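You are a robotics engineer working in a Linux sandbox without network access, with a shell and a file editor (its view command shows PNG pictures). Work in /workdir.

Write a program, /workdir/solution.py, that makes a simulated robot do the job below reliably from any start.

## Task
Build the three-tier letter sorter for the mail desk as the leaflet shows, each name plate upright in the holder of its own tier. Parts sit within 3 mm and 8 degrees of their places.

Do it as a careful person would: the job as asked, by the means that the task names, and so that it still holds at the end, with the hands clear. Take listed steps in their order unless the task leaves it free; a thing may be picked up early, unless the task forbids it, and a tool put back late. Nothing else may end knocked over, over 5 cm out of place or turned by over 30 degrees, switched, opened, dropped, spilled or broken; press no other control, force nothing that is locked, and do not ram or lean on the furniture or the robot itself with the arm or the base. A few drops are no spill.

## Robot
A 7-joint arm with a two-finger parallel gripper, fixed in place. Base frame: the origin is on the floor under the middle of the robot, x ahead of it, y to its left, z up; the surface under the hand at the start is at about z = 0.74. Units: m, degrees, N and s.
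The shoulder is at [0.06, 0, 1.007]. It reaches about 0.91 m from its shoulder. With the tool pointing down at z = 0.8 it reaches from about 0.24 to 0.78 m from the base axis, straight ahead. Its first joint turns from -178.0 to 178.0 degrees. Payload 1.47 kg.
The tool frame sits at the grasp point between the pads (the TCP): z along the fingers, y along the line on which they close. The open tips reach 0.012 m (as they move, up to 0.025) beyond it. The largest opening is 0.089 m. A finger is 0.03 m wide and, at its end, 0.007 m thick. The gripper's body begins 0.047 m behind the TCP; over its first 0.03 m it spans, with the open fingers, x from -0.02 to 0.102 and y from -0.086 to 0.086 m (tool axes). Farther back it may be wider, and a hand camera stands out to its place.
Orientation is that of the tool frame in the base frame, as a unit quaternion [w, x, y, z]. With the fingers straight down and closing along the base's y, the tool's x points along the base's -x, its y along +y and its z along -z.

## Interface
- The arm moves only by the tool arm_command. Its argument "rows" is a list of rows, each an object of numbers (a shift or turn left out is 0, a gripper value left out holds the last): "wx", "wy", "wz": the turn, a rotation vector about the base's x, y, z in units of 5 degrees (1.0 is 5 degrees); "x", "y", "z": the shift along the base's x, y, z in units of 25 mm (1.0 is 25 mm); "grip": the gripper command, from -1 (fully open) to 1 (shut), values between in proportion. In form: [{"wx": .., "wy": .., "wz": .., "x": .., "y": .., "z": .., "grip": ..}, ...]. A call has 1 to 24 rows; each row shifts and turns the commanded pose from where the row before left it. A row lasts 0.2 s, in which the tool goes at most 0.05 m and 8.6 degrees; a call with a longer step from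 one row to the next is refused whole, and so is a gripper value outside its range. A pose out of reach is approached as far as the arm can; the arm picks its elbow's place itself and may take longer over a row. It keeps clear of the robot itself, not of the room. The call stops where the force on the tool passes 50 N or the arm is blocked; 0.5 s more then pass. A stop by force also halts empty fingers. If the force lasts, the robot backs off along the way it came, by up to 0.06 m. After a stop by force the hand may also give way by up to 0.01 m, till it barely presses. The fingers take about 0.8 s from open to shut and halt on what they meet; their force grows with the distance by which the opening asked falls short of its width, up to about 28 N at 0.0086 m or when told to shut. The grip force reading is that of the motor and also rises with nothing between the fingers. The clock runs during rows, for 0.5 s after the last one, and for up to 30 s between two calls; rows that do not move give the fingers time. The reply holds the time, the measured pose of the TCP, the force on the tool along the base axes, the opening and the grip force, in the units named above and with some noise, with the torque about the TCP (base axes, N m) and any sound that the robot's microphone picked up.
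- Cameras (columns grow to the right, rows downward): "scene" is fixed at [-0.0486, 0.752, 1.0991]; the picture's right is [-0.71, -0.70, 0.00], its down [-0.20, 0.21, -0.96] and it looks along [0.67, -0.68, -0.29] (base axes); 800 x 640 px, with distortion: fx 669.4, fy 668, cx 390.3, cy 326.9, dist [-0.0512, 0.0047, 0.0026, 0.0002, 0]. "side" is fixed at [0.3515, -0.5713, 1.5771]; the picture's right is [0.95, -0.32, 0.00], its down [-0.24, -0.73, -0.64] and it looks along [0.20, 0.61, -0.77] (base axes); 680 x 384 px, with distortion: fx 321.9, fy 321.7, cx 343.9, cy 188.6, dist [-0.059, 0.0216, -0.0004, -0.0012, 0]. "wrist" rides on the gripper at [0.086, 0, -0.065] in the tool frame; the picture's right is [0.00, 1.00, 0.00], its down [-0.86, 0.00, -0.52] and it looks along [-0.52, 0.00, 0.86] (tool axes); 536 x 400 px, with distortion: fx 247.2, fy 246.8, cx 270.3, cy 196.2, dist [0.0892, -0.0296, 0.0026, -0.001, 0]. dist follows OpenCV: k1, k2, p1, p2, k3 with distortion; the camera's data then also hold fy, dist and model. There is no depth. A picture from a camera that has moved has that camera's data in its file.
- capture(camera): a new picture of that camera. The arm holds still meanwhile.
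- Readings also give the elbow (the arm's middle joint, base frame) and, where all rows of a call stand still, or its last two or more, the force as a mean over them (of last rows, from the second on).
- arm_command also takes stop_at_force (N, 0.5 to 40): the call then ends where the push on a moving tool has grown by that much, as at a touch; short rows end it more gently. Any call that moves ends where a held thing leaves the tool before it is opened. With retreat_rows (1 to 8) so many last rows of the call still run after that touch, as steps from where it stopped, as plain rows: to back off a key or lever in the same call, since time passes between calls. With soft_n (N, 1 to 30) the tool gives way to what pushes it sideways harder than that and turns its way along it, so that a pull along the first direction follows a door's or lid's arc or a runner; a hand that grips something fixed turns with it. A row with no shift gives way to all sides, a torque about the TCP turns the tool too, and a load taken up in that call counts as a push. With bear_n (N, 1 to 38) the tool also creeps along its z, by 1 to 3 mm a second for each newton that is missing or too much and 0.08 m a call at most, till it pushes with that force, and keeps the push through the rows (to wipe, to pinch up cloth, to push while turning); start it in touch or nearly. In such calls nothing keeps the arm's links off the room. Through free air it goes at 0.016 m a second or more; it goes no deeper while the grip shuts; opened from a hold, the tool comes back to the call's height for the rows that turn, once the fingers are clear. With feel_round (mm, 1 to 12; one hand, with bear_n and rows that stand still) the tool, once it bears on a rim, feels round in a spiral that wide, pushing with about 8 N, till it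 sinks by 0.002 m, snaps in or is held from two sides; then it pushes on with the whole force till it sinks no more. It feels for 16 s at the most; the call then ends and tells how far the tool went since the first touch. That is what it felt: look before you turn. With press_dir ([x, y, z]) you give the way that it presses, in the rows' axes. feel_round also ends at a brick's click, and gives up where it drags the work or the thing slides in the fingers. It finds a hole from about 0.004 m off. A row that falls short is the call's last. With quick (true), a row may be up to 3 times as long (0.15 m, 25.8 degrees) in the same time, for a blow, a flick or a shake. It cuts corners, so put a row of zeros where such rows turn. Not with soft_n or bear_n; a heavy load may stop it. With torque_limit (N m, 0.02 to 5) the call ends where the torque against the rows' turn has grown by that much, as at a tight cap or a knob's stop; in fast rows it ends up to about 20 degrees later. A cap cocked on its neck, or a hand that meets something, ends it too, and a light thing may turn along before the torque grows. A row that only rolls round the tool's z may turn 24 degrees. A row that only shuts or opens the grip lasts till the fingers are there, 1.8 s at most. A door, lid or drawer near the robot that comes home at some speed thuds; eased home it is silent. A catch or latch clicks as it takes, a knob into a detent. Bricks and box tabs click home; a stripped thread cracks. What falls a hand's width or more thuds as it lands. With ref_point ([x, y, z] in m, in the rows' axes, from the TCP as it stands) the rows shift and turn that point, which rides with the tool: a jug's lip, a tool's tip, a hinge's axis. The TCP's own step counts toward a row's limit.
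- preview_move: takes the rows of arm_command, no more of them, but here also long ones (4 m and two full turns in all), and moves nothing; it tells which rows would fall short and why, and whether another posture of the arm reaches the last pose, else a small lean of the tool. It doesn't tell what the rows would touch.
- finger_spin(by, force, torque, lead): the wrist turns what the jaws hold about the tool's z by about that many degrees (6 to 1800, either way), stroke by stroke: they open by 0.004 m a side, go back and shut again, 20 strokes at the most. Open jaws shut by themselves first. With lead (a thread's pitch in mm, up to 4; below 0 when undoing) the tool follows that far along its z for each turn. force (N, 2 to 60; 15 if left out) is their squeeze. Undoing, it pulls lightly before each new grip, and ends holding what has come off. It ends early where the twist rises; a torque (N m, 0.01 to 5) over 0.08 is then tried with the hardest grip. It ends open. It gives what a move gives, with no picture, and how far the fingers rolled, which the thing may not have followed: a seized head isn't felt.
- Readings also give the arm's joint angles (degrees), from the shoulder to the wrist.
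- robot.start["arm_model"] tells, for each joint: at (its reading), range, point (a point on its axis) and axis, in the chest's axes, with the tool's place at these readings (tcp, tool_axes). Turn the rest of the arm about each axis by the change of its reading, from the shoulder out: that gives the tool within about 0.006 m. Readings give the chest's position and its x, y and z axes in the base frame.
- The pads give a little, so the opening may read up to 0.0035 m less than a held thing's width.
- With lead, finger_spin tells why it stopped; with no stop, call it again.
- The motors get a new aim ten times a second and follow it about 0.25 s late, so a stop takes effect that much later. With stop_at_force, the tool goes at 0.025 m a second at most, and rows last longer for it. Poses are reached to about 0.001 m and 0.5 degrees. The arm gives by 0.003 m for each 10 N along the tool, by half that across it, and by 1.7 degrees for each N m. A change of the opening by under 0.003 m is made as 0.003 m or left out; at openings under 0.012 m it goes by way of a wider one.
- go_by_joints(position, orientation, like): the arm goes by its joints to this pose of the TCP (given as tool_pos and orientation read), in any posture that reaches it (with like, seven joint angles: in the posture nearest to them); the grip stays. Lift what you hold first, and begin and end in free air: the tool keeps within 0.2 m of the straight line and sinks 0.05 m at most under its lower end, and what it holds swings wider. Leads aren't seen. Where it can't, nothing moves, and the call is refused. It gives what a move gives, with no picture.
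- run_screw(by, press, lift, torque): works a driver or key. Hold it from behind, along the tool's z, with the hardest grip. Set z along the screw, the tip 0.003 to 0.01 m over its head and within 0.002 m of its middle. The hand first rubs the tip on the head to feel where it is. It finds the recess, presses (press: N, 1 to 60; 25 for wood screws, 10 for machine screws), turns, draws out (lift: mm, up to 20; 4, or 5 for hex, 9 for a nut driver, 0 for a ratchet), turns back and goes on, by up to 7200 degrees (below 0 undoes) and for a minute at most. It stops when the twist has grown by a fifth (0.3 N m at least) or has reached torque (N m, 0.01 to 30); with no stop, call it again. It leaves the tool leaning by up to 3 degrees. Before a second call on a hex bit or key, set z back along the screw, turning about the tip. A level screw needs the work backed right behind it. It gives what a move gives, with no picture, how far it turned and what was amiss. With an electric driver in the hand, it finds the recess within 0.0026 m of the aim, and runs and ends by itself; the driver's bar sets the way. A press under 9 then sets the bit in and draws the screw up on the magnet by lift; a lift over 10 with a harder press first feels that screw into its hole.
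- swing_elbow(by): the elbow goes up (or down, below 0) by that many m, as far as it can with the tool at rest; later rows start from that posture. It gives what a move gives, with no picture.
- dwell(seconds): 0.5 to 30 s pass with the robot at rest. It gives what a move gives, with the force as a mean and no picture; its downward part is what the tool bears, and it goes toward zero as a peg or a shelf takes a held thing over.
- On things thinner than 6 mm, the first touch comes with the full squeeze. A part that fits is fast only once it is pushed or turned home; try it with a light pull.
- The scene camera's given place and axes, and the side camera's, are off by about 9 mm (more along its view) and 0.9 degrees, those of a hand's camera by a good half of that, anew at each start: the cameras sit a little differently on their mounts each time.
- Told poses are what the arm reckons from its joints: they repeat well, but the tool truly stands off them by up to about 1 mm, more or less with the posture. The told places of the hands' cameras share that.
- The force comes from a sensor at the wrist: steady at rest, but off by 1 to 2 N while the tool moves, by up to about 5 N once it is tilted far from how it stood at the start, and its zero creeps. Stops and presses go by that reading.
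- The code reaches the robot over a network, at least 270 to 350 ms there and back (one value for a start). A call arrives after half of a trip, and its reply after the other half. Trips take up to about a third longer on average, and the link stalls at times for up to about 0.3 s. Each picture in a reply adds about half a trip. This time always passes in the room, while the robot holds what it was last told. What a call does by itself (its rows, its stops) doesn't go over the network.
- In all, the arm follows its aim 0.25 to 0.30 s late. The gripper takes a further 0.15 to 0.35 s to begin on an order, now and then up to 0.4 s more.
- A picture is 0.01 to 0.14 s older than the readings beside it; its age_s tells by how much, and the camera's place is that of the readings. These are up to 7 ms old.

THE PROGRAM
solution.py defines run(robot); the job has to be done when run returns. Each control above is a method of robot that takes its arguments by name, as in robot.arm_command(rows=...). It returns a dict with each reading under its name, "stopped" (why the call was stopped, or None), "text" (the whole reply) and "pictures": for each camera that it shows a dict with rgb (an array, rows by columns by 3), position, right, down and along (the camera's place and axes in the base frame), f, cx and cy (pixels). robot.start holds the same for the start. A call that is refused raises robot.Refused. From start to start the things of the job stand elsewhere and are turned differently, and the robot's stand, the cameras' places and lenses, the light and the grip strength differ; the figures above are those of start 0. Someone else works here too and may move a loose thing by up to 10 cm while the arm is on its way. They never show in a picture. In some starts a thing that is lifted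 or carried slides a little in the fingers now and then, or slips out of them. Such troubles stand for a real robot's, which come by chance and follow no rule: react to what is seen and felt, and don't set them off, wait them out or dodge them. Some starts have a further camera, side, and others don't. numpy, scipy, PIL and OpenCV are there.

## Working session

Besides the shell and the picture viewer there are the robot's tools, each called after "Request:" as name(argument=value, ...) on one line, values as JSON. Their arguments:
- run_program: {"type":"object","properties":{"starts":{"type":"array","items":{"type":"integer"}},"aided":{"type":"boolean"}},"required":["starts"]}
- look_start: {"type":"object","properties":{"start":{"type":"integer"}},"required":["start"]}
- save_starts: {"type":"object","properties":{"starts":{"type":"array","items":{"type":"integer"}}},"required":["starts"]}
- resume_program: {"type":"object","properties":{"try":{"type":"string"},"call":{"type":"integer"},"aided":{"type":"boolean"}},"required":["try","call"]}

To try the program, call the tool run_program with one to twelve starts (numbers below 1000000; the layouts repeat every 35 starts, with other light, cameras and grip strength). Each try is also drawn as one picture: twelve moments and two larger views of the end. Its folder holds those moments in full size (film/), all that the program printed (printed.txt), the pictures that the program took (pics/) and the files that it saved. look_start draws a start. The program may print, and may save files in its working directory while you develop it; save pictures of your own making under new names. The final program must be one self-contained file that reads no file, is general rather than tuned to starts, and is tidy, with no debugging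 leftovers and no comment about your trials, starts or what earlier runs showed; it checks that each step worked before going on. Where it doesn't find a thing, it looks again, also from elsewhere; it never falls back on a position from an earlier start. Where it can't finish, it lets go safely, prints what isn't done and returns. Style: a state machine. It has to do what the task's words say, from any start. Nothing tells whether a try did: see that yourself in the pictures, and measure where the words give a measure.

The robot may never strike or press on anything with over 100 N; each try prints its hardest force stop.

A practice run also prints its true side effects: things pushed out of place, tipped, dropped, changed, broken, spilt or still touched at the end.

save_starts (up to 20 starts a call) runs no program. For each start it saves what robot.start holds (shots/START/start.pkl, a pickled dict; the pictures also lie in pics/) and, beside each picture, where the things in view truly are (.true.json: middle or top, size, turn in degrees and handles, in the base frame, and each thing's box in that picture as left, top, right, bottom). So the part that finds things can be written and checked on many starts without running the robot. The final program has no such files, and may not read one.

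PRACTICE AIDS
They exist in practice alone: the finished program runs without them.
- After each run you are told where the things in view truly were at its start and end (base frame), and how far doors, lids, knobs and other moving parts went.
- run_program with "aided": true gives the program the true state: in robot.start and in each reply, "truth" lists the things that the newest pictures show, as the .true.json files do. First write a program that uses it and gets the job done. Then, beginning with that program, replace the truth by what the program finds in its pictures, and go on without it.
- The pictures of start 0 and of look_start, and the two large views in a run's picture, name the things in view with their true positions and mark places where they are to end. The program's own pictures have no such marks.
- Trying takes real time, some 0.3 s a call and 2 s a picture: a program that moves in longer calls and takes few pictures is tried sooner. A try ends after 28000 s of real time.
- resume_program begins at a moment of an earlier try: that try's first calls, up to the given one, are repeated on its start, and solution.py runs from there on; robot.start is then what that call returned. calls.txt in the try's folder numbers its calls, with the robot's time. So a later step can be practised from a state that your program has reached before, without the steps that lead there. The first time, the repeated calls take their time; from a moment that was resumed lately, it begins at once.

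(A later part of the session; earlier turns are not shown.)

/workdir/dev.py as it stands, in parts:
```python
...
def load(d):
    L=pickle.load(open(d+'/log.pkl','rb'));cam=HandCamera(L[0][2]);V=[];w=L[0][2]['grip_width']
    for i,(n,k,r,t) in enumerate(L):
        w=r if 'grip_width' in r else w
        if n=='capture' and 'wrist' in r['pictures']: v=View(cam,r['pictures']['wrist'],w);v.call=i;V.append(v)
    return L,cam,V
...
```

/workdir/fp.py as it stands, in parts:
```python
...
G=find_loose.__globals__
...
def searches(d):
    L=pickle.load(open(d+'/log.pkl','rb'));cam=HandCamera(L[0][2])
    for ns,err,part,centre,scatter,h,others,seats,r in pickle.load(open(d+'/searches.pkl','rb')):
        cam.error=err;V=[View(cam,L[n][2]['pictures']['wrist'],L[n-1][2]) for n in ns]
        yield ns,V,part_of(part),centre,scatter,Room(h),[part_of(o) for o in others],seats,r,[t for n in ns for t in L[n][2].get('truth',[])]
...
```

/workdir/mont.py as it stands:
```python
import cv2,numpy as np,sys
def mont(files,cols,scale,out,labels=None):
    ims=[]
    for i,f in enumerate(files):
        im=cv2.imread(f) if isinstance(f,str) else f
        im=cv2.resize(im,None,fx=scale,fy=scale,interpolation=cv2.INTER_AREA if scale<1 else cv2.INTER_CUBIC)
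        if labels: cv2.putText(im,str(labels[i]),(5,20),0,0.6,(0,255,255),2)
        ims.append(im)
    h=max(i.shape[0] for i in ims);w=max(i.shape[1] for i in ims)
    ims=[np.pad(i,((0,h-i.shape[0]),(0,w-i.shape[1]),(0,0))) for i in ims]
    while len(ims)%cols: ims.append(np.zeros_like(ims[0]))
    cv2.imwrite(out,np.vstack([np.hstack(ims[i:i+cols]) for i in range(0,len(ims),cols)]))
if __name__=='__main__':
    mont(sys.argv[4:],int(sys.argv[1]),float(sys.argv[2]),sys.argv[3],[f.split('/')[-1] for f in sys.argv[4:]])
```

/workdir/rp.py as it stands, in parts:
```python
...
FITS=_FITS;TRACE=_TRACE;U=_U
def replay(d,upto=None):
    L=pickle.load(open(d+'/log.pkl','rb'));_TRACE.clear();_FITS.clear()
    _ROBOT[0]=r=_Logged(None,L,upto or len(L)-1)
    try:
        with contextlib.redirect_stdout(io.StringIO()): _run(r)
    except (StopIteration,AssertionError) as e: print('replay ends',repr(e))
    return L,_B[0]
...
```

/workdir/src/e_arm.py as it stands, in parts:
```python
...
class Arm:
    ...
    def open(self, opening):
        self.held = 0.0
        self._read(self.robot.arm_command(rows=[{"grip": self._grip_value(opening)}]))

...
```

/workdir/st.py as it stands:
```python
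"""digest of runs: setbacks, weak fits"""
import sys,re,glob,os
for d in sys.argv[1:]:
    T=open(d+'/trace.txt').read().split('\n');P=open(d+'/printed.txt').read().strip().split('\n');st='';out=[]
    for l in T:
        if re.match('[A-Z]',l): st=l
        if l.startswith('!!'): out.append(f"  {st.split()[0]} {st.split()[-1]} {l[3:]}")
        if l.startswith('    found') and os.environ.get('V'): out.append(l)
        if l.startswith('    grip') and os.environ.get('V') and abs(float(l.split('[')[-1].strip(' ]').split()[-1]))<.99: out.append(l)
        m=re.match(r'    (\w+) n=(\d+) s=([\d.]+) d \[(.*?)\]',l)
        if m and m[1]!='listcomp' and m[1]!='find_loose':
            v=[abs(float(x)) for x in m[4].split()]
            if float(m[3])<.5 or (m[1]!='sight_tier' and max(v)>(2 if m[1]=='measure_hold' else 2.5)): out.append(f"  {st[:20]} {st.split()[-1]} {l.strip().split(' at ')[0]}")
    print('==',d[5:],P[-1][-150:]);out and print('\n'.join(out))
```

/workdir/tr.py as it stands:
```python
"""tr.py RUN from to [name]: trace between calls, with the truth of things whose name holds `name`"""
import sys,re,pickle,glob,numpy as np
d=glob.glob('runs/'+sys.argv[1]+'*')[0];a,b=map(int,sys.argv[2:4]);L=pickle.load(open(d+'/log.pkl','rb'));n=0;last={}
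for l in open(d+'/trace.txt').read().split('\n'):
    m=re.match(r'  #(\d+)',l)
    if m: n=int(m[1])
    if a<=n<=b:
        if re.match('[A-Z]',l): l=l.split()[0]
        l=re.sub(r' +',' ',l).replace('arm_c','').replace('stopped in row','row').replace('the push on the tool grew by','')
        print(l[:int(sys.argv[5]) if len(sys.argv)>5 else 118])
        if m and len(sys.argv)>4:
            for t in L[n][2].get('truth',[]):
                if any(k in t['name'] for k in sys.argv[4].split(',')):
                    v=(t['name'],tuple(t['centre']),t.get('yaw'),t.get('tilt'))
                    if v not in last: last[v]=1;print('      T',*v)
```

Request:
run_program(starts=[120,121,122,123,124,125,126,127,128,129], aided=true)

```text
start 120: the program ran to its end; ended at 850 s after 310 calls; force stops 0; side effects: none; picture: runs/025_start120/film.png
truly, at the start (base frame, m): black letter tier middle [0.497, 0.177, 0.76], turned -86.0 degrees; blue letter tier middle [0.477, 0.414, 0.768], turned -90.0 degrees; tier riser middle [0.405, 0.588, 0.786], turned -90.0 degrees; tier riser middle [0.46, 0.588, 0.786], turned -90.0 degrees; tier riser middle [0.515, 0.588, 0.786], turned -90.0 degrees; tier riser middle [0.57, 0.588, 0.786], turned -90.0 degrees; carrying hoop middle [0.308, 0.41, 0.781], turned 0.0 degrees; red name plate middle [0.308, 0.578, 0.763], turned -90.0 degrees; yellow name plate middle [0.353, 0.578, 0.763], turned -90.0 degrees; white letter tier middle [0.469, -0.081, 0.768], turned -93.0 degrees; tier riser middle [0.387, -0.25, 0.786], turned -93.0 degrees; tier riser middle [0.442, -0.253, 0.786], turned -93.0 degrees; tier riser middle [0.497, -0.256, 0.786], turned -93.0 degrees; tier riser middle [0.552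, -0.259, 0.786], turned -93.0 degrees; carrying hoop middle [0.3, -0.068, 0.781], turned -3.0 degrees; green name plate middle [0.308, -0.236, 0.763], turned -93.0 degrees
truly, at the end (base frame, m): black letter tier middle [0.496, 0.178, 0.76], turned -86.0 degrees; blue letter tier middle [0.497, 0.178, 0.84], turned -86.0 degrees; tier riser middle [0.58, 0.278, 0.8], turned -90.0 degrees; tier riser middle [0.593, 0.09, 0.8], turned 144.0 degrees; tier riser middle [0.41, 0.266, 0.8], turned -87.0 degrees; tier riser middle [0.424, 0.078, 0.8], turned -145.0 degrees; carrying hoop middle [0.51, 0.085, 0.955], turned -86.0 degrees; red name plate middle [0.377, 0.169, 0.759], turned -86.0 degrees; yellow name plate middle [0.378, 0.17, 0.839], turned -86.0 degrees; white letter tier middle [0.498, 0.178, 0.92], turned -86.0 degrees; tier riser middle [0.581, 0.278, 0.88], turned -29.0 degrees; tier riser middle [0.594, 0.091, 0.88], turned -59.0 degrees; tier riser middle [0.411, 0.266, 0.88], turned -29.0 degrees; tier riser middle [0.425, 0.078, 0.88], turned -60.0 degrees; carrying hoop middle [0.497, 0.272, 0.955], turned 94.0 degrees; green name plate middle [0.379, 0.17, 0.919], turned 94.0 degrees
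Setback: the red plate has slipped out of the fingers.
Setback: the riser did not go in as expected.
Setback: the riser has slipped out of the fingers.
The letter sorter is built.

start 121: the program ran to its end; ended at 855 s after 324 calls; force stops 0; side effects: none; picture: runs/025_start121/film.png
truly, at the start (base frame, m): black letter tier middle [0.472, 0.067, 0.76], turned -88.0 degrees; blue letter tier middle [0.473, 0.305, 0.768], turned -90.0 degrees; tier riser middle [0.4, 0.479, 0.786], turned -90.0 degrees; tier riser middle [0.455, 0.479, 0.786], turned -90.0 degrees; tier riser middle [0.51, 0.48, 0.786], turned -90.0 degrees; tier riser middle [0.565, 0.48, 0.786], turned -90.0 degrees; carrying hoop middle [0.305, 0.3, 0.781], turned 0.0 degrees; red name plate middle [0.303, 0.468, 0.763], turned -90.0 degrees; yellow name plate middle [0.348, 0.468, 0.763], turned -90.0 degrees; white letter tier middle [0.483, -0.17, 0.768], turned -89.0 degrees; tier riser middle [0.414, -0.345, 0.786], turned -89.0 degrees; tier riser middle [0.469, -0.345, 0.786], turned -89.0 degrees; tier riser middle [0.524, -0.344, 0.786], turned -89.0 degrees; tier riser middle [0.579, -0.343, 0.786], turned -89.0 degrees; carrying hoop middle [0.315, -0.169, 0.781], turned 1.0 degrees; green name plate middle [0.334, -0.336, 0.763], turned -89.0 degrees
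truly, at the end (base frame, m): black letter tier middle [0.472, 0.067, 0.76], turned -88.0 degrees; blue letter tier middle [0.473, 0.067, 0.84], turned -88.0 degrees; tier riser middle [0.559, 0.164, 0.8], turned -88.0 degrees; tier riser middle [0.566, -0.024, 0.8], turned -148.0 degrees; tier riser middle [0.39, 0.158, 0.8], turned -87.0 degrees; tier riser middle [0.396, -0.03, 0.8], turned -118.0 degrees; carrying hoop middle [0.482, -0.027, 0.955], turned -88.0 degrees; red name plate middle [0.352, 0.063, 0.759], turned -88.0 degrees; yellow name plate middle [0.354, 0.062, 0.839], turned -88.0 degrees; white letter tier middle [0.474, 0.067, 0.92], turned -88.0 degrees; tier riser middle [0.56, 0.164, 0.88], turned -27.0 degrees; tier riser middle [0.567, -0.024, 0.88], turned -57.0 degrees; tier riser middle [0.39, 0.158, 0.88], turned -26.0 degrees; tier riser middle [0.397, -0.03, 0.88], turned -57.0 degrees; carrying hoop middle [0.476, 0.161, 0.955], turned 92.0 degrees; green name plate middle [0.354, 0.063, 0.919], turned 92.0 degrees
Setback: the red plate did not go in as expected.
Setback: the hoop did not go in as expected.
Setback: the hoop did not go in as expected.
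The letter sorter is built.

start 122: the program ran to its end; ended at 755 s after 281 calls; force stops 0; side effects: none; picture: runs/025_start122/film.png
truly, at the start (base frame, m): black letter tier middle [0.467, 0.065, 0.76], turned -85.0 degrees; blue letter tier middle [0.477, 0.314, 0.768], turned -90.0 degrees; tier riser middle [0.405, 0.488, 0.786], turned -90.0 degrees; tier riser middle [0.46, 0.488, 0.786], turned -90.0 degrees; tier riser middle [0.515, 0.488, 0.786], turned -90.0 degrees; tier riser middle [0.57, 0.488, 0.786], turned -90.0 degrees; carrying hoop middle [0.308, 0.31, 0.781], turned 0.0 degrees; red name plate middle [0.308, 0.478, 0.763], turned -90.0 degrees; yellow name plate middle [0.353, 0.478, 0.763], turned -90.0 degrees; white letter tier middle [0.485, -0.182, 0.768], turned -91.0 degrees; tier riser middle [0.409, -0.355, 0.786], turned -91.0 degrees; tier riser middle [0.464, -0.356, 0.786], turned -91.0 degrees; tier riser middle [0.519, -0.357, 0.786], turned -91.0 degrees; tier riser middle [0.574, -0.359, 0.786], turned -91.0 degrees; carrying hoop middle [0.316, -0.175, 0.781], turned -1.0 degrees; green name plate middle [0.33, -0.343, 0.763], turned -91.0 degrees
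truly, at the end (base frame, m): black letter tier middle [0.467, 0.065, 0.76], turned -86.0 degrees; blue letter tier middle [0.468, 0.065, 0.84], turned -86.0 degrees; tier riser middle [0.55, 0.166, 0.8], turned -116.0 degrees; tier riser middle [0.565, -0.022, 0.8], turned -146.0 degrees; tier riser middle [0.381, 0.153, 0.8], turned -85.0 degrees; tier riser middle [0.395, -0.035, 0.8], turned -116.0 degrees; carrying hoop middle [0.481, -0.028, 0.955], turned -85.0 degrees; red name plate middle [0.347, 0.056, 0.759], turned -86.0 degrees; yellow name plate middle [0.349, 0.056, 0.839], turned -86.0 degrees; white letter tier middle [0.468, 0.065, 0.92], turned -86.0 degrees; tier riser middle [0.551, 0.166, 0.88], turned -57.0 degrees; tier riser middle [0.566, -0.022, 0.88], turned -57.0 degrees; tier riser middle [0.381, 0.153, 0.88], turned -27.0 degrees; tier riser middle [0.396, -0.035, 0.88], turned -57.0 degrees; carrying hoop middle [0.466, 0.159, 0.955], turned 95.0 degrees; green name plate middle [0.349, 0.056, 0.919], turned 94.0 degrees
Setback: the red plate did not go in as expected.
The letter sorter is built.

start 123: the program did not end by itself; ended at 544 s after 184 calls; force stops 0; side effects: none; picture: runs/025_start123/film.png
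truly, at the start (base frame, m): black letter tier middle [0.548, 0.016, 0.76], turned -91.0 degrees; blue letter tier middle [0.527, 0.264, 0.768], turned -90.0 degrees; tier riser middle [0.455, 0.438, 0.786], turned -90.0 degrees; tier riser middle [0.51, 0.438, 0.786], turned -90.0 degrees; tier riser middle [0.565, 0.438, 0.786], turned -90.0 degrees; tier riser middle [0.62, 0.438, 0.786], turned -90.0 degrees; carrying hoop middle [0.358, 0.26, 0.781], turned 0.0 degrees; red name plate middle [0.358, 0.428, 0.763], turned -90.0 degrees; yellow name plate middle [0.403, 0.428, 0.763], turned -90.0 degrees; white letter tier middle [0.527, -0.224, 0.768], turned -90.0 degrees; tier riser middle [0.455, -0.398, 0.786], turned -90.0 degrees; tier riser middle [0.51, -0.398, 0.786], turned -90.0 degrees; tier riser middle [0.565, -0.398, 0.786], turned -90.0 degrees; tier riser middle [0.62, -0.398, 0.786], turned -90.0 degrees; carrying hoop middle [0.358, -0.22, 0.781], turned 0.0 degrees; green name plate middle [0.375, -0.388, 0.763], turned -90.0 degrees
truly, at the end (base frame, m): black letter tier middle [0.548, 0.017, 0.76], turned -91.0 degrees; blue letter tier middle [0.527, 0.264, 0.768], turned -90.0 degrees; tier riser middle [0.42, 0.121, 0.747], turned -110.0 degrees; tier riser middle [0.51, 0.438, 0.786], turned -90.0 degrees; tier riser middle [0.565, 0.438, 0.786], turned -90.0 degrees; tier riser middle [0.62, 0.438, 0.786], turned -90.0 degrees; carrying hoop middle [0.358, 0.26, 0.781], turned 0.0 degrees; red name plate middle [0.428, 0.02, 0.759], turned -91.0 degrees; yellow name plate middle [0.403, 0.428, 0.763], turned -90.0 degrees; white letter tier middle [0.527, -0.224, 0.768], turned -90.0 degrees; tier riser middle [0.455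, -0.398, 0.786], turned -90.0 degrees; tier riser middle [0.51, -0.398, 0.786], turned -90.0 degrees; tier riser middle [0.565, -0.398, 0.786], turned -90.0 degrees; tier riser middle [0.62, -0.398, 0.786], turned -90.0 degrees; carrying hoop middle [0.358, -0.22, 0.781], turned 0.0 degrees; green name plate middle [0.375, -0.388, 0.763], turned -90.0 degrees
Setback: the riser did not go in as expected.
Setback: the riser did not go in as expected.
Setback: the riser did not go in as expected.
Setback: the riser is not seen to be in its seat.
Setback: the riser has to be taken afresh.
Setback: the riser has slipped out of the fingers.

start 124: the program ran to its end; ended at 1143 s after 406 calls; force stops 0; side effects: none; picture: runs/025_start124/film.png
truly, at the start (base frame, m): black letter tier middle [0.443, -0.028, 0.76], turned -82.0 degrees; blue letter tier middle [0.527, 0.214, 0.768], turned -90.0 degrees; tier riser middle [0.455, 0.388, 0.786], turned -90.0 degrees; tier riser middle [0.51, 0.388, 0.786], turned -90.0 degrees; tier riser middle [0.565, 0.388, 0.786], turned -90.0 degrees; tier riser middle [0.62, 0.388, 0.786], turned -90.0 degrees; carrying hoop middle [0.358, 0.21, 0.781], turned 0.0 degrees; red name plate middle [0.358, 0.378, 0.763], turned -90.0 degrees; yellow name plate middle [0.403, 0.378, 0.763], turned -90.0 degrees; white letter tier middle [0.527, -0.274, 0.768], turned -90.0 degrees; tier riser middle [0.455, -0.448, 0.786], turned -90.0 degrees; tier riser middle [0.51, -0.448, 0.786], turned -90.0 degrees; tier riser middle [0.565, -0.448, 0.786], turned -90.0 degrees; tier riser middle [0.62, -0.448, 0.786], turned -90.0 degrees; carrying hoop middle [0.358, -0.27, 0.781], turned 0.0 degrees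; green name plate middle [0.375, -0.438, 0.763], turned -90.0 degrees
truly, at the end (base frame, m): black letter tier middle [0.445, -0.029, 0.76], turned -82.0 degrees; blue letter tier middle [0.446, -0.029, 0.84], turned -82.0 degrees; tier riser middle [0.522, 0.076, 0.8], turned -113.0 degrees; tier riser middle [0.548, -0.109, 0.8], turned -141.0 degrees; tier riser middle [0.353, 0.053, 0.8], turned -112.0 degrees; tier riser middle [0.38, -0.133, 0.8], turned -142.0 degrees; carrying hoop middle [0.439, 0.065, 0.955], turned -82.0 degrees; red name plate middle [0.326, -0.046, 0.759], turned 98.0 degrees; yellow name plate middle [0.328, -0.046, 0.839], turned 98.0 degrees; white letter tier middle [0.447, -0.029, 0.92], turned -82.0 degrees; tier riser middle [0.523, 0.077, 0.88], turned -51.0 degrees; tier riser middle [0.549, -0.109, 0.88], turned -78.0 degrees; tier riser middle [0.354, 0.053, 0.88], turned -48.0 degrees; tier riser middle [0.381, -0.133, 0.88], turned -82.0 degrees; carrying hoop middle [0.466, -0.121, 0.955], turned 98.0 degrees; green name plate middle [0.328, -0.046, 0.919], turned -82.0 degrees
Setback: the red plate did not go in as expected.
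Setback: the red plate did not go in as expected.
Setback: the red plate did not go in as expected.
Setback: the red plate did not go in as expected.
Setback: the red plate has to be taken afresh.
Setback: the fingers did not get hold of the red plate.
Setback: the red plate has to be taken afresh.
Setback: the white tier is not where it was.
The letter sorter is built.

start 125: the program ran to its end; ended at 891 s after 328 calls; force stops 0; side effects: none; picture: runs/025_start125/film.png
truly, at the start (base frame, m): black letter tier middle [0.378, 0.12, 0.76], turned -89.0 degrees; blue letter tier middle [0.427, 0.364, 0.768], turned -90.0 degrees; tier riser middle [0.355, 0.538, 0.786], turned -90.0 degrees; tier riser middle [0.41, 0.538, 0.786], turned -90.0 degrees; tier riser middle [0.465, 0.538, 0.786], turned -90.0 degrees; tier riser middle [0.52, 0.538, 0.786], turned -90.0 degrees; carrying hoop middle [0.258, 0.36, 0.781], turned 0.0 degrees; red name plate middle [0.258, 0.528, 0.763], turned -90.0 degrees; yellow name plate middle [0.303, 0.528, 0.763], turned -90.0 degrees; white letter tier middle [0.43, -0.135, 0.768], turned -90.0 degrees; tier riser middle [0.358, -0.309, 0.786], turned -90.0 degrees; tier riser middle [0.413, -0.309, 0.786], turned -90.0 degrees; tier riser middle [0.468, -0.309, 0.786], turned -90.0 degrees; tier riser middle [0.523, -0.309, 0.786], turned -90.0 degrees; carrying hoop middle [0.261, -0.13, 0.781], turned 0.0 degrees; green name plate middle [0.278, -0.298, 0.763], turned -90.0 degrees
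truly, at the end (base frame, m): black letter tier middle [0.378, 0.12, 0.76], turned -89.0 degrees; blue letter tier middle [0.379, 0.12, 0.84], turned -89.0 degrees; tier riser middle [0.466, 0.216, 0.8], turned -89.0 degrees; tier riser middle [0.471, 0.028, 0.8], turned -119.0 degrees; tier riser middle [0.296, 0.212, 0.8], turned -89.0 degrees; tier riser middle [0.301, 0.024, 0.8], turned 151.0 degrees; carrying hoop middle [0.387, 0.026, 0.955], turned -89.0 degrees; red name plate middle [0.258, 0.117, 0.759], turned -89.0 degrees; yellow name plate middle [0.259, 0.117, 0.839], turned -88.0 degrees; white letter tier middle [0.379, 0.12, 0.92], turned -89.0 degrees; tier riser middle [0.467, 0.216, 0.88], turned -29.0 degrees; tier riser middle [0.471, 0.028, 0.88], turned -58.0 degrees; tier riser middle [0.297, 0.212, 0.88], turned -29.0 degrees; tier riser middle [0.301, 0.024, 0.88], turned -58.0 degrees; carrying hoop middle [0.383, 0.214, 0.955], turned 91.0 degrees; green name plate middle [0.259, 0.117, 0.919], turned 91.0 degrees
Setback: the hoop did not go in as expected.
Setback: the hoop did not go in as expected.
Setback: the hoop did not go in as expected.
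Setback: the hoop did not go in as expected.
Setback: the hoop has to be taken afresh.
The letter sorter is built.

start 126: the program ran to its end; ended at 743 s after 280 calls; force stops 0; side effects: none; picture: runs/025_start126/film.png
truly, at the start (base frame, m): black letter tier middle [0.524, 0.071, 0.76], turned -92.0 degrees; blue letter tier middle [0.527, 0.314, 0.768], turned -90.0 degrees; tier riser middle [0.455, 0.488, 0.786], turned -90.0 degrees; tier riser middle [0.51, 0.488, 0.786], turned -90.0 degrees; tier riser middle [0.565, 0.488, 0.786], turned -90.0 degrees; tier riser middle [0.62, 0.488, 0.786], turned -90.0 degrees; carrying hoop middle [0.358, 0.31, 0.781], turned 0.0 degrees; red name plate middle [0.358, 0.478, 0.763], turned -90.0 degrees; yellow name plate middle [0.403, 0.478, 0.763], turned -90.0 degrees; white letter tier middle [0.521, -0.164, 0.768], turned -91.0 degrees; tier riser middle [0.447, -0.337, 0.786], turned -91.0 degrees; tier riser middle [0.502, -0.338, 0.786], turned -91.0 degrees; tier riser middle [0.557, -0.339, 0.786], turned -91.0 degrees; tier riser middle [0.612, -0.339, 0.786], turned -91.0 degrees; carrying hoop middle [0.352, -0.158, 0.781], turned -1.0 degrees; green name plate middle [0.368, -0.327, 0.763], turned -91.0 degrees
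truly, at the end (base frame, m): black letter tier middle [0.525, 0.073, 0.76], turned -92.0 degrees; blue letter tier middle [0.526, 0.073, 0.84], turned -92.0 degrees; tier riser middle [0.619, 0.163, 0.8], turned -64.0 degrees; tier riser middle [0.611, -0.025, 0.8], turned -153.0 degrees; tier riser middle [0.449, 0.17, 0.8], turned -93.0 degrees; tier riser middle [0.441, -0.018, 0.8], turned -123.0 degrees; carrying hoop middle [0.528, -0.021, 0.955], turned -92.0 degrees; red name plate middle [0.405, 0.078, 0.759], turned -92.0 degrees; yellow name plate middle [0.406, 0.077, 0.839], turned -92.0 degrees; white letter tier middle [0.526, 0.073, 0.92], turned -92.0 degrees; tier riser middle [0.62, 0.163, 0.88], turned -33.0 degrees; tier riser middle [0.612, -0.025, 0.88], turned -62.0 degrees; tier riser middle [0.45, 0.17, 0.88], turned -33.0 degrees; tier riser middle [0.442, -0.017, 0.88], turned -62.0 degrees; carrying hoop middle [0.536, 0.167, 0.955], turned 87.0 degrees; green name plate middle [0.407, 0.079, 0.919], turned 88.0 degrees
Setback: the red plate did not go in as expected.
The letter sorter is built.

start 127: the program ran to its end; ended at 726 s after 273 calls; force stops 0; side effects: none; picture: runs/025_start127/film.png
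truly, at the start (base frame, m): black letter tier middle [0.52, 0.07, 0.76], turned -90.0 degrees; blue letter tier middle [0.526, 0.303, 0.768], turned -90.0 degrees; tier riser middle [0.453, 0.477, 0.786], turned -90.0 degrees; tier riser middle [0.508, 0.477, 0.786], turned -90.0 degrees; tier riser middle [0.563, 0.477, 0.786], turned -90.0 degrees; tier riser middle [0.618, 0.478, 0.786], turned -90.0 degrees; carrying hoop middle [0.358, 0.298, 0.781], turned 0.0 degrees; red name plate middle [0.356, 0.466, 0.763], turned -90.0 degrees; yellow name plate middle [0.401, 0.466, 0.763], turned -90.0 degrees; white letter tier middle [0.523, -0.168, 0.768], turned -93.0 degrees; tier riser middle [0.442, -0.339, 0.786], turned -93.0 degrees; tier riser middle [0.497, -0.341, 0.786], turned -93.0 degrees; tier riser middle [0.552, -0.344, 0.786], turned -93.0 degrees; tier riser middle [0.607, -0.347, 0.786], turned -93.0 degrees; carrying hoop middle [0.354, -0.156, 0.781], turned -3.0 degrees; green name plate middle [0.363, -0.325, 0.763], turned -93.0 degrees
truly, at the end (base frame, m): black letter tier middle [0.52, 0.069, 0.76], turned -90.0 degrees; blue letter tier middle [0.521, 0.069, 0.84], turned -90.0 degrees; tier riser middle [0.61, 0.163, 0.8], turned -90.0 degrees; tier riser middle [0.611, -0.024, 0.8], turned -150.0 degrees; tier riser middle [0.44, 0.163, 0.8], turned -90.0 degrees; tier riser middle [0.441, -0.025, 0.8], turned -121.0 degrees; carrying hoop middle [0.527, -0.025, 0.955], turned -90.0 degrees; red name plate middle [0.401, 0.069, 0.759], turned -89.0 degrees; yellow name plate middle [0.401, 0.07, 0.839], turned -90.0 degrees; white letter tier middle [0.521, 0.069, 0.92], turned -90.0 degrees; tier riser middle [0.611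, 0.164, 0.88], turned -33.0 degrees; tier riser middle [0.611, -0.024, 0.88], turned -63.0 degrees; tier riser middle [0.441, 0.163, 0.88], turned -33.0 degrees; tier riser middle [0.441, -0.025, 0.88], turned -63.0 degrees; carrying hoop middle [0.527, 0.163, 0.955], turned 90.0 degrees; green name plate middle [0.401, 0.07, 0.919], turned 90.0 degrees
The letter sorter is built.

start 128: the program ran to its end; ended at 773 s after 292 calls; force stops 0; side effects: none; picture: runs/025_start128/film.png
truly, at the start (base frame, m): black letter tier middle [0.525, 0.061, 0.76], turned -88.0 degrees; blue letter tier middle [0.527, 0.314, 0.768], turned -90.0 degrees; tier riser middle [0.455, 0.488, 0.786], turned -90.0 degrees; tier riser middle [0.51, 0.488, 0.786], turned -90.0 degrees; tier riser middle [0.565, 0.488, 0.786], turned -90.0 degrees; tier riser middle [0.62, 0.488, 0.786], turned -90.0 degrees; carrying hoop middle [0.358, 0.31, 0.781], turned 0.0 degrees; red name plate middle [0.358, 0.478, 0.763], turned -90.0 degrees; yellow name plate middle [0.403, 0.478, 0.763], turned -90.0 degrees; white letter tier middle [0.527, -0.174, 0.768], turned -90.0 degrees; tier riser middle [0.455, -0.348, 0.786], turned -90.0 degrees; tier riser middle [0.51, -0.348, 0.786], turned -90.0 degrees; tier riser middle [0.565, -0.348, 0.786], turned -90.0 degrees; tier riser middle [0.62, -0.348, 0.786], turned -90.0 degrees; carrying hoop middle [0.358, -0.17, 0.781], turned 0.0 degrees; green name plate middle [0.375, -0.338, 0.763], turned -90.0 degrees
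truly, at the end (base frame, m): black letter tier middle [0.526, 0.062, 0.76], turned -89.0 degrees; blue letter tier middle [0.526, 0.062, 0.84], turned -89.0 degrees; tier riser middle [0.614, 0.158, 0.8], turned -88.0 degrees; tier riser middle [0.618, -0.03, 0.8], turned -179.0 degrees; tier riser middle [0.444, 0.153, 0.8], turned -88.0 degrees; tier riser middle [0.448, -0.034, 0.8], turned -119.0 degrees; carrying hoop middle [0.534, -0.033, 0.955], turned -89.0 degrees; red name plate middle [0.406, 0.059, 0.759], turned -89.0 degrees; yellow name plate middle [0.407, 0.059, 0.839], turned -88.0 degrees; white letter tier middle [0.527, 0.061, 0.92], turned -88.0 degrees; tier riser middle [0.614, 0.158, 0.88], turned -58.0 degrees; tier riser middle [0.619, -0.03, 0.88], turned -58.0 degrees; tier riser middle [0.444, 0.154, 0.88], turned -29.0 degrees; tier riser middle [0.449, -0.034, 0.88], turned -58.0 degrees; carrying hoop middle [0.529, 0.156, 0.955], turned 92.0 degrees; green name plate middle [0.407, 0.059, 0.919], turned 92.0 degrees
Setback: the red plate did not go in as expected.
Setback: the red plate did not go in as expected.
The letter sorter is built.

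start 129: the program did not end by itself; ended at 619 s after 241 calls; force stops 0; side effects: sorter plate2 is still touched; picture: runs/025_start129/film.png
truly, at the start (base frame, m): black letter tier middle [0.439, 0.122, 0.76], turned -93.0 degrees; blue letter tier middle [0.427, 0.364, 0.768], turned -90.0 degrees; tier riser middle [0.355, 0.538, 0.786], turned -90.0 degrees; tier riser middle [0.41, 0.538, 0.786], turned -90.0 degrees; tier riser middle [0.465, 0.538, 0.786], turned -90.0 degrees; tier riser middle [0.52, 0.538, 0.786], turned -90.0 degrees; carrying hoop middle [0.258, 0.36, 0.781], turned 0.0 degrees; red name plate middle [0.258, 0.528, 0.763], turned -90.0 degrees; yellow name plate middle [0.303, 0.528, 0.763], turned -90.0 degrees; white letter tier middle [0.431, -0.118, 0.768], turned -90.0 degrees; tier riser middle [0.359, -0.292, 0.786], turned -90.0 degrees; tier riser middle [0.414, -0.292, 0.786], turned -90.0 degrees; tier riser middle [0.469, -0.292, 0.786], turned -90.0 degrees; tier riser middle [0.524, -0.291, 0.786], turned -90.0 degrees; carrying hoop middle [0.262, -0.114, 0.781], turned 0.0 degrees; green name plate middle [0.279, -0.282, 0.763], turned -90.0 degrees
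truly, at the end (base frame, m): black letter tier middle [0.439, 0.122, 0.76], turned -93.0 degrees; blue letter tier middle [0.44, 0.122, 0.84], turned -93.0 degrees; tier riser middle [0.533, 0.212, 0.8], turned -62.0 degrees; tier riser middle [0.525, 0.024, 0.8], turned -93.0 degrees; tier riser middle [0.364, 0.219, 0.8], turned -93.0 degrees; tier riser middle [0.355, 0.031, 0.8], turned -153.0 degrees; carrying hoop middle [0.258, 0.36, 0.781], turned 0.0 degrees; red name plate middle [0.319, 0.127, 0.759], turned -92.0 degrees; yellow name plate middle [0.32, 0.128, 0.839], turned -93.0 degrees; white letter tier middle [0.44, 0.122, 0.92], turned -93.0 degrees; tier riser middle [0.534, 0.211, 0.88], turned -32.0 degrees; tier riser middle [0.525, 0.024, 0.88], turned -63.0 degrees; tier riser middle [0.365, 0.219, 0.88], turned -29.0 degrees; tier riser middle [0.356, 0.032, 0.88], turned -63.0 degrees; carrying hoop middle [0.262, -0.114, 0.781], turned 0.0 degrees; green name plate middle [0.349, 0.126, 0.951], turned 87.0 degrees
```

```bash
cd /workdir; ls runs/025_start123 runs/025_start129; tail -3 runs/025_start123/calls.txt | cut -c1-300; tail -3 runs/025_start129/calls.txt | cut -c1-300; tail -5 runs/025_start123/printed.txt;  tail -5 runs/025_start129/printed.txt; free -m; df -h /workdir /tmp; du -sh runs; ls -la --time-style=full-iso runs/025_*/film.png | awk '{print $7,$9}'
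```

```text
runs/025_start123:
calls.txt
film
film.png
pics
printed.txt
solution.py

runs/025_start129:
calls.txt
film
film.png
pics
printed.txt
solution.py
181 537.7 s capture
182 543.4 s arm_command
183 543.7 s capture
239 615.3 s arm_command
240 618.3 s arm_command
241 618.8 s capture
Setback: the riser did not go in as expected.
Setback: the riser did not go in as expected.
Setback: the riser is not seen to be in its seat.
Setback: the riser has to be taken afresh.
Setback: the riser has slipped out of the fingers.
               total        used        free      shared  buff/cache   available
Mem:            3984         353        3498          13         357        3631
Swap:              0           0           0
Filesystem      Size  Used Avail Use% Mounted on
/dev/vda        252G  4.7G   77G   6% /
/dev/vda        252G  4.7G   77G   6% /
3.1G	runs
00:00:00.000000000 runs/025_start120/film.png
00:00:00.000000000 runs/025_start121/film.png
00:00:00.000000000 runs/025_start122/film.png
00:00:00.000000000 runs/025_start123/film.png
00:00:00.000000000 runs/025_start124/film.png
00:00:00.000000000 runs/025_start125/film.png
00:00:00.000000000 runs/025_start126/film.png
00:00:00.000000000 runs/025_start127/film.png
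00:00:00.000000000 runs/025_start128/film.png
00:00:00.000000000 runs/025_start129/film.png
```

```bash
cd /workdir && dmesg 2>/dev/null | grep -i -E "oom|killed" | tail -5; ls -la runs/025_*/log.pkl | awk '{print $5/1e6,$9}' | head -3; cat > t14.py <<'E'
import resource
def m(t): print(t,resource.getrusage(0).ru_maxrss//1024,'MB',flush=True)
from fp import *
m('import')
for ns,V,part,centre,scatter,room,others,seats,r,T in searches('runs/022_start70'):
    m('loaded');G['_find_loose'](V,part,centre,scatter,room,others,seats);m('search');break
E
python t14.py; cat > t15.py <<'E'
import resource
def m(t): print(t,resource.getrusage(0).ru_maxrss//1024,'MB',flush=True)
from rp import *
m('import');L=pickle.load(open('runs/025_start127/log.pkl','rb'));m('log');del L
replay('runs/025_start127');m('replay');print(len(FITS))
E
python t15.py
```

```text
44.7439 runs/025_start120/log.pkl
46.7312 runs/025_start121/log.pkl
42.7013 runs/025_start122/log.pkl
import 87 MB
loaded 191 MB
search 582 MB
import 87 MB
log 131 MB
replay 568 MB
75
```

```bash
cd /workdir && V=1 python st.py runs/025_start12[0124568] | cut -c1-150
```

```text
== 025_start120 The letter sorter is built.
  LOST 32] the red plate has slipped out of the fingers
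  SEARCH red plate ont 34] fit_loose n=255 s=0.49 d [-4.3  6.6  0.3  0.   0.   0.6]
  SEARCH red plate ont 34] fit_loose n=266 s=0.39 d [-7.6  6.9  0.1  0.  -0.   0.4]
  SEARCH red plate ont 34] fit_loose n=265 s=0.41 d [ 0.6  0.1  0.1 -0.  -0.   0.4]
  SEARCH red plate ont 34] fit_loose n=255 s=0.49 d [-7.   7.   0.3  0.   0.   4.5]
  SEARCH red plate ont 34] fit_loose n=255 s=0.32 d [ 3.6 -1.4  0.1 -0.   0.  -1.7]
  SEARCH red plate ont 34] fit_loose n=254 s=0.35 d [ 8.6 -1.1  0.  -0.   0.  -0.5]
    found ('[308.2 576.8 762.6]', '[-0. -0.  1.]', 90)
  AIM riser onto the b 61] measure_hold n=76 s=0.62 d [-1.   0.3  4.9  0.2  0.5  0. ]
  PROBE 74] the riser did not go in as expected
  LOST 94] the riser has slipped out of the fingers
    found ('[576.8 150.8 751.5]', '[ 0.4 -0.9  0. ]', -63)
    grip riser ready True w 0.015 cost 0 107 lean 52 part [576.8 150.8 751.5] [ 0.4 -0.9  0. ]
  AIM hoop onto the wh 297] measure_hold n=58 s=0.86 d [ 0.2  0.5 -2.1  0.4 -0.1 -0. ]
== 025_start121 The letter sorter is built.
  PROBE 65] the red plate did not go in as expected
  AIM hoop onto the wh 287] measure_hold n=59 s=0.86 d [ 0.1 -0.4  4.   0.1 -0.1 -0. ]
  PROBE 295] the hoop did not go in as expected
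  AIM hoop onto the wh 299] measure_hold n=59 s=0.87 d [-0.   0.   3.9  0.1 -0.1 -0. ]
  PROBE 307] the hoop did not go in as expected
== 025_start122 The letter sorter is built.
  PROBE 52] the red plate did not go in as expected
  VERIFY riser onto th 127] verify n=81 s=0.68 d [ 1.2 -0.2 -0.2 -0.2 -2.7  0. ]
== 025_start124 The letter sorter is built.
  PROBE 44] the red plate did not go in as expected
  PROBE 61] the red plate did not go in as expected
  PROBE 79] the red plate did not go in as expected
  PROBE 99] the red plate did not go in as expected
  SET_DOWN 104] the red plate has to be taken afresh
    found ('[460.2  -9.9 745.3]', '[-0.5 -0.9  0. ]', 9)
    grip red plate ready True w 0.06 cost 0 17 lean 52 part [460.2  -9.9 745.3] [-0.5 -0.9  0. ]
  GRASP 119] the fingers did not get hold of the red plate
    found ('[460.2 -10.2 745.4]', '[-0.5 -0.9  0. ]', 26)
    grip red plate ready False w 0.03 cost 108 111 lean 0 part [460.2 -10.2 745.4] [-0.5 -0.9  0. ]
  SET_DOWN 139] the red plate has to be taken afresh
    found ('[463.7  -1.7 745.3]', '[-0.5 -0.9  0. ]', 27)
    grip red plate ready True w 0.06 cost 0 4 lean 52 part [463.7  -1.7 745.3] [-0.5 -0.9  0. ]
  AIM riser onto the b 287] measure_hold n=77 s=0.78 d [ 0.1 -0.   5.2 -0.2  0.2  0. ]
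  AIM riser onto the b 302] measure_hold n=78 s=0.69 d [-0.   0.1  5.3  0.1  0.6  0. ]
  INSPECT white tier o 330] refit n=172 s=0.10 d [-0.4 -0.8  0.1 -0.2  0.  -0.1]
  INSPECT 330] the white tier is not where it was
    found ('[ 557.4 -342.   747.9]', '[-0. -0.  1.]', -2)
== 025_start125 The letter sorter is built.
  AIM hoop onto the wh 240] measure_hold n=82 s=0.78 d [-0.5  1.   7.  -0.1  0.3 -0.3]
  PROBE 247] the hoop did not go in as expected
  AIM hoop onto the wh 251] measure_hold n=85 s=0.79 d [-0.2  0.  -2.9 -0.2  0.3  0.1]
  PROBE 258] the hoop did not go in as expected
  AIM hoop onto the wh 262] measure_hold n=81 s=0.76 d [-0.3 -0.2  8.  -0.6  0.6 -0. ]
  PROBE 268] the hoop did not go in as expected
  PROBE 279] the hoop did not go in as expected
  SET_DOWN 283] the hoop has to be taken afresh
  SEARCH hoop onto the 289] fit_loose n=83 s=0.39 d [ 0.9  0.5 -0.  -0.   0.   0.4]
  SEARCH hoop onto the 289] fit_loose n=80 s=0.42 d [-0.4  1.4  0.  -0.  -0.  -0.3]
  SEARCH hoop onto the 289] fit_loose n=82 s=0.40 d [ 0.3  2.4  0.  -0.   0.  -0.8]
  SEARCH hoop onto the 289] fit_loose n=79 s=0.44 d [-0.4  1.4 -0.  -0.  -0.  -0.7]
    found ('[461.2  80.  886.3]', '[0. 0. 1.]', -134)
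== 025_start126 The letter sorter is built.
  PROBE 43] the red plate did not go in as expected
  VERIFY riser onto th 124] verify n=69 s=0.68 d [-0.   0.2 -2.6 -0.3 -1.   0. ]
  AIM hoop onto the wh 267] measure_hold n=63 s=0.91 d [ 0.1 -0.4  3.1 -0.7  0.   0.1]
== 025_start128 The letter sorter is built.
  PROBE 45] the red plate did not go in as expected
  PROBE 62] the red plate did not go in as expected
  VERIFY riser onto th 135] verify n=70 s=0.75 d [-0.5  0.  -2.7  0.1 -0.3 -0. ]
```

```bash
cd /workdir && python tr.py 025_start124 27 63 "red" 112 | cut -c1-112; python tr.py 025_start128 29 46 "red" 112
```

```text
 #27  9 t 87.9 [358.3 377.2 788.7] F [-0.2, -0.1, 0.1] w 20.3 j3 22.7 
      T red name plate (0.358, 0.378, 0.763) -90.0 0
 #28  1 t 89.6 [358.3 377.2 788.9] F [-0.1, -0.3, -0.1] w 2.9 j3 22.7 
      T red name plate (0.358, 0.378, 0.763) -90.0 1
 #29  4 t 91.4 [358.4 376.9 814.4] F [0.0, -0.2, -0.1] w 2.9 j3 24.0 
      T red name plate (0.358, 0.378, 0.789) -90.0 1
AIM
 #30  24 t 97.2 [353.2 12.1 875.7] F [-0.2, -0.2, -0.2] w 2.9 j3 10.1 
      T red name plate (0.353, 0.012, 0.85) 121.0 1
 #31  7 t 99.6 [352.5 -37.1 815.9] F [0.0, 0.1, -0.3] w 2.9 j3 10.1 
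      T red name plate (0.353, -0.037, 0.79) 98.0 0
 #32 capture
      T red name plate (0.353, -0.037, 0.791) 98.0 0
 measure_hold n=46 s=0.76 d [-0.3 -0.1 -0.2 0. -0. 0. ] at [352.6 -37.4 789.5] -82.2
 refit n=176 s=0.74 d [-0.3 -0.3 0.2 0.1 0.1 -0.1] at [447.8 -27.5 740. ] 7.4
INSERT
 #33  4 t 102.0 [324.6 -43.1 809.3] F [-0.1, -0.2, 0.1] w 2.9 j3 8.6 
      T red name plate (0.325, -0.043, 0.784) 97.0 0
 #34  23 t 107.5 [324.2 -43.6 796.9] F [0.0, 0.2, -0.1] w 2.9 j3 9.3 
      T red name plate (0.324, -0.044, 0.771) 97.0 1
 #35  2 t 108.9 [324.3 -43.6 796.9] F [0.1, -0.2, 0.0] w 2.9 j3 9.3 
 #36  2 t 110.2 [323.4 -43.1 796.8] F [0.0, 0.0, -0.1] w 2.9 j3 9.4 
      T red name plate (0.324, -0.043, 0.771) 97.0 1
 #37  20 t 113.8 [323.7 -43.9 793. ] F [0.0, 0.0, 0.3] w 2.9 j3 9.3 row 13: the force on the tool changed by as 
      T red name plate (0.324, -0.044, 0.768) 97.0 1
 #38  1 t 115.0 [324.8 -43.3 795.3] F [-0.3, 0.0, 0.1] w 2.9 j3 9.4 
      T red name plate (0.325, -0.044, 0.77) 97.0 1
 #39  15 t 118.4 [324.5 -43.4 792.6] F [-0.2, 0.1, 0.4] w 2.9 j3 9.4 row 13: the force on the tool changed by as
      T red name plate (0.324, -0.044, 0.767) 97.0 1
 #40  1 t 119.5 [326.6 -43.7 795. ] F [-0.1, -0.1, 0.1] w 2.9 j3 9.4 
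      T red name plate (0.327, -0.044, 0.77) 97.0 1
 #41  14 t 121.7 [325.6 -44.5 793.7] F [-0.2, 0.2, 0.9] w 2.9 j3 9.3 row 6: the force on the tool changed by as 
      T red name plate (0.326, -0.045, 0.768) 97.0 1
 #42  1 t 122.9 [326.3 -45.4 795.6] F [0.0, -0.2, 0.1] w 2.9 j3 9.2 
      T red name plate (0.326, -0.046, 0.77) 97.0 1
 #43  16 t 125.2 [326.7 -46.2 794.5] F [-0.3, 0.0, 0.3] w 2.9 j3 9.2 row 7: the force on the tool changed by as 
      T red name plate (0.327, -0.047, 0.769) 97.0 1
 #44  1 t 126.5 [328.8 -45.7 796.7] F [-0.1, -0.2, -0.2] w 2.9 j3 9.3 
      T red name plate (0.329, -0.046, 0.771) 97.0 1
PROBE
 #45  4 t 128.2 [327.6 -45.5 813.2] F [0.1, -0.2, -0.2] w 2.9 j3 8.9 
      T red name plate (0.328, -0.046, 0.788) 97.0 1
 #46  2 t 129.6 [330.8 -42.5 812.6] F [-0.2, 0.0, -0.1] w 2.9 j3 9.4 
      T red name plate (0.331, -0.043, 0.787) 97.0 1
 #47  24 t 135.3 [330.7 -42.5 798.3] F [-0.4, -0.1, 0.2] w 2.9 j3 9.5 
      T red name plate (0.331, -0.043, 0.773) 97.0 1
 #48  23 t 137.7 [330.8 -42.7 794.9] F [0.0, -0.1, 0.5] w 2.9 j3 9.6 row 8: the force on the tool changed by as 
      T red name plate (0.331, -0.043, 0.769) 97.0 1
 #49  3 t 139.3 [331. -41.9 815. ] F [0.0, 0.1, 0.0] w 2.9 j3 9.3 
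      T red name plate (0.331, -0.043, 0.79) 97.0 1
!! the red plate did not go in as expected
AIM
 #50  7 t 141.7 [353. -39.4 816.4] F [0.1, -0.1, 0.3] w 2.9 j3 10.3 
      T red name plate (0.353, -0.04, 0.791) 97.0 1
 #51 capture
 measure_hold n=46 s=0.82 d [-0.3 -0. -0.2 0. -0.1 0. ] at [353. -39.4 789.8] -82.7
 refit n=193 s=0.74 d [ 0.4 0. -0. -0. 0. -0. ] at [448.3 -27.4 740. ] 7.3
INSERT
 #52  4 t 144.1 [323.5 -43.6 809.4] F [0.1, -0.4, 0.1] w 2.9 j3 9.2 
      T red name plate (0.324, -0.044, 0.784) 97.0 1
 #53  23 t 149.7 [324.2 -43.8 796.3] F [-0.1, -0.3, 0.1] w 2.9 j3 9.5 
 #54  19 t 153.0 [323.9 -44.8 793.7] F [0.0, 0.0, 0.2] w 2.9 j3 9.5 row 12: the force on the tool changed by as 
      T red name plate (0.324, -0.045, 0.768) 97.0 1
 #55  1 t 154.1 [324.6 -45.3 795.7] F [0.0, -0.1, 0.0] w 2.9 j3 9.4 
      T red name plate (0.325, -0.046, 0.77) 97.0 1
 #56  17 t 157.4 [323.8 -45.1 793.8] F [-1.5, 3.2, 3.8] w 2.9 j3 9.5 row 12: the force on the tool changed by as
      T red name plate (0.324, -0.046, 0.768) 97.0 1
 #57  1 t 158.5 [324.9 -45.8 795.9] F [0.0, -0.2, -0.1] w 2.9 j3 9.3 
 #58  17 t 161.6 [323.5 -45.3 793.8] F [0.0, 0.2, 0.0] w 2.9 j3 9.4 row 11: the force on the tool changed by as 
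 #59  1 t 162.8 [323.6 -46.8 795.9] F [-0.3, -0.1, -0.3] w 2.9 j3 9.2 
      T red name plate (0.324, -0.047, 0.77) 97.0 1
 #60  17 t 165.9 [323.6 -46.4 793.9] F [-0.4, 0.8, 2.4] w 2.9 j3 9.4 row 11: the force on the tool changed by as
      T red name plate (0.324, -0.047, 0.768) 97.0 1
 #61  1 t 167.0 [322.6 -47.3 795.8] F [0.0, 0.1, 0.1] w 2.9 j3 9.1 
      T red name plate (0.323, -0.048, 0.77) 97.0 1
PROBE
 #62  5 t 169.0 [322.5 -46.7 812.6] F [0.0, -0.2, 0.1] w 2.9 j3 8.8 
      T red name plate (0.323, -0.047, 0.787) 97.0 1
 #63  3 t 170.5 [331.2 -42.4 812.8] F [-0.1, -0.3, 0.0] w 2.9 j3 9.7 
 #29 capture
      T red name plate (0.358, 0.478, 0.763) -90.0 0
 refit n=58 s=0.84 d [-0.2 0.1 -0.4 0. -0. -0.1] at [357.2 478. 762.4] 89.8
GRASP
 grip red plate ready True w 0.003 cost 0 1 lean 0 part [357.2 478. 762.4] [ 0. -0. 1.]
 #30  9 t 88.1 [358.1 477.7 789. ] F [0.0, -0.4, 0.3] w 20.5 j3 31.3 
 #31  1 t 89.8 [357.2 477.9 789.1] F [-0.1, -0.4, 0.3] w 2.9 j3 31.4 
 #32  4 t 91.4 [357.8 477.6 814.1] F [0.1, -0.6, 0.0] w 2.9 j3 32.7 
      T red name plate (0.358, 0.477, 0.788) -90.0 0
AIM
 #33  18 t 96.0 [434. 59.2 817. ] F [-0.1, -0.1, 0.2] w 2.9 j3 16.5 
      T red name plate (0.434, 0.059, 0.791) -88.0 0
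 #34 capture
 measure_hold n=45 s=0.80 d [-0.2 -0. -0.1 0. -0.1 0. ] at [434. 59. 790.4] 91.7
 refit n=177 s=0.78 d [ 0.2 0.2 0. -0.2 -0.1 0.1] at [529.5 62.2 740. ] 1.7
INSERT
 #35  4 t 98.2 [405.3 58.5 809.5] F [-0.1, -0.1, 0.1] w 2.9 j3 16.7 
      T red name plate (0.405, 0.058, 0.783) -88.0 0
 #36  24 t 103.9 [405.1 58.6 795.4] F [0.1, -0.3, 0.0] w 2.9 j3 16.9 
      T red name plate (0.405, 0.058, 0.769) -89.0 0
 #37  2 t 105.2 [404.1 59.2 795.6] F [0.1, -0.3, 0.2] w 2.9 j3 17.0 
      T red name plate (0.404, 0.059, 0.769) -89.0 0
 #38  17 t 107.5 [405.3 58.4 794.1] F [-0.2, 0.2, 0.3] w 2.9 j3 16.9 row 7: the force on the tool changed by as 
      T red name plate (0.405, 0.058, 0.768) -89.0 0
 #39  1 t 108.5 [405.1 58.4 796.1] F [0.0, -0.2, 0.0] w 2.9 j3 16.9 
      T red name plate (0.405, 0.058, 0.77) -89.0 0
 #40  19 t 110.9 [406.2 57.5 794.9] F [-0.3, 0.0, 0.3] w 2.9 j3 16.7 row 7: the force on the tool changed by as 
      T red name plate (0.406, 0.057, 0.769) -89.0 0
 #41  1 t 112.0 [407.5 58. 797. ] F [-0.2, -0.5, 0.0] w 2.9 j3 16.8 
      T red name plate (0.408, 0.058, 0.771) -89.0 0
 #42  22 t 115.4 [406. 57.7 794.6] F [-2.0, -1.9, 2.1] w 2.9 j3 16.7 row 13: the force on the tool changed by as
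      T red name plate (0.406, 0.057, 0.768) -89.0 1
 #43  1 t 116.5 [408. 58.5 796.6] F [0.1, -0.3, 0.1] w 2.9 j3 16.7 
      T red name plate (0.408, 0.058, 0.771) -89.0 1
 #44  20 t 118.8 [408.3 56.7 795.2] F [0.2, -0.1, 0.5] w 2.9 j3 16.5 row 7: the force on the tool changed by as 
      T red name plate (0.408, 0.056, 0.769) -89.0 0
 #45  1 t 119.8 [409.9 56.9 797.1] F [-0.2, -0.4, 0.1] w 2.9 j3 16.5 
      T red name plate (0.41, 0.057, 0.771) -89.0 0
PROBE
 #46  4 t 121.5 [409.2 57.2 812.7] F [-0.2, -0.5, 0.1] w 2.9 j3 16.4 
      T red name plate (0.409, 0.057, 0.787) -89.0 0
```

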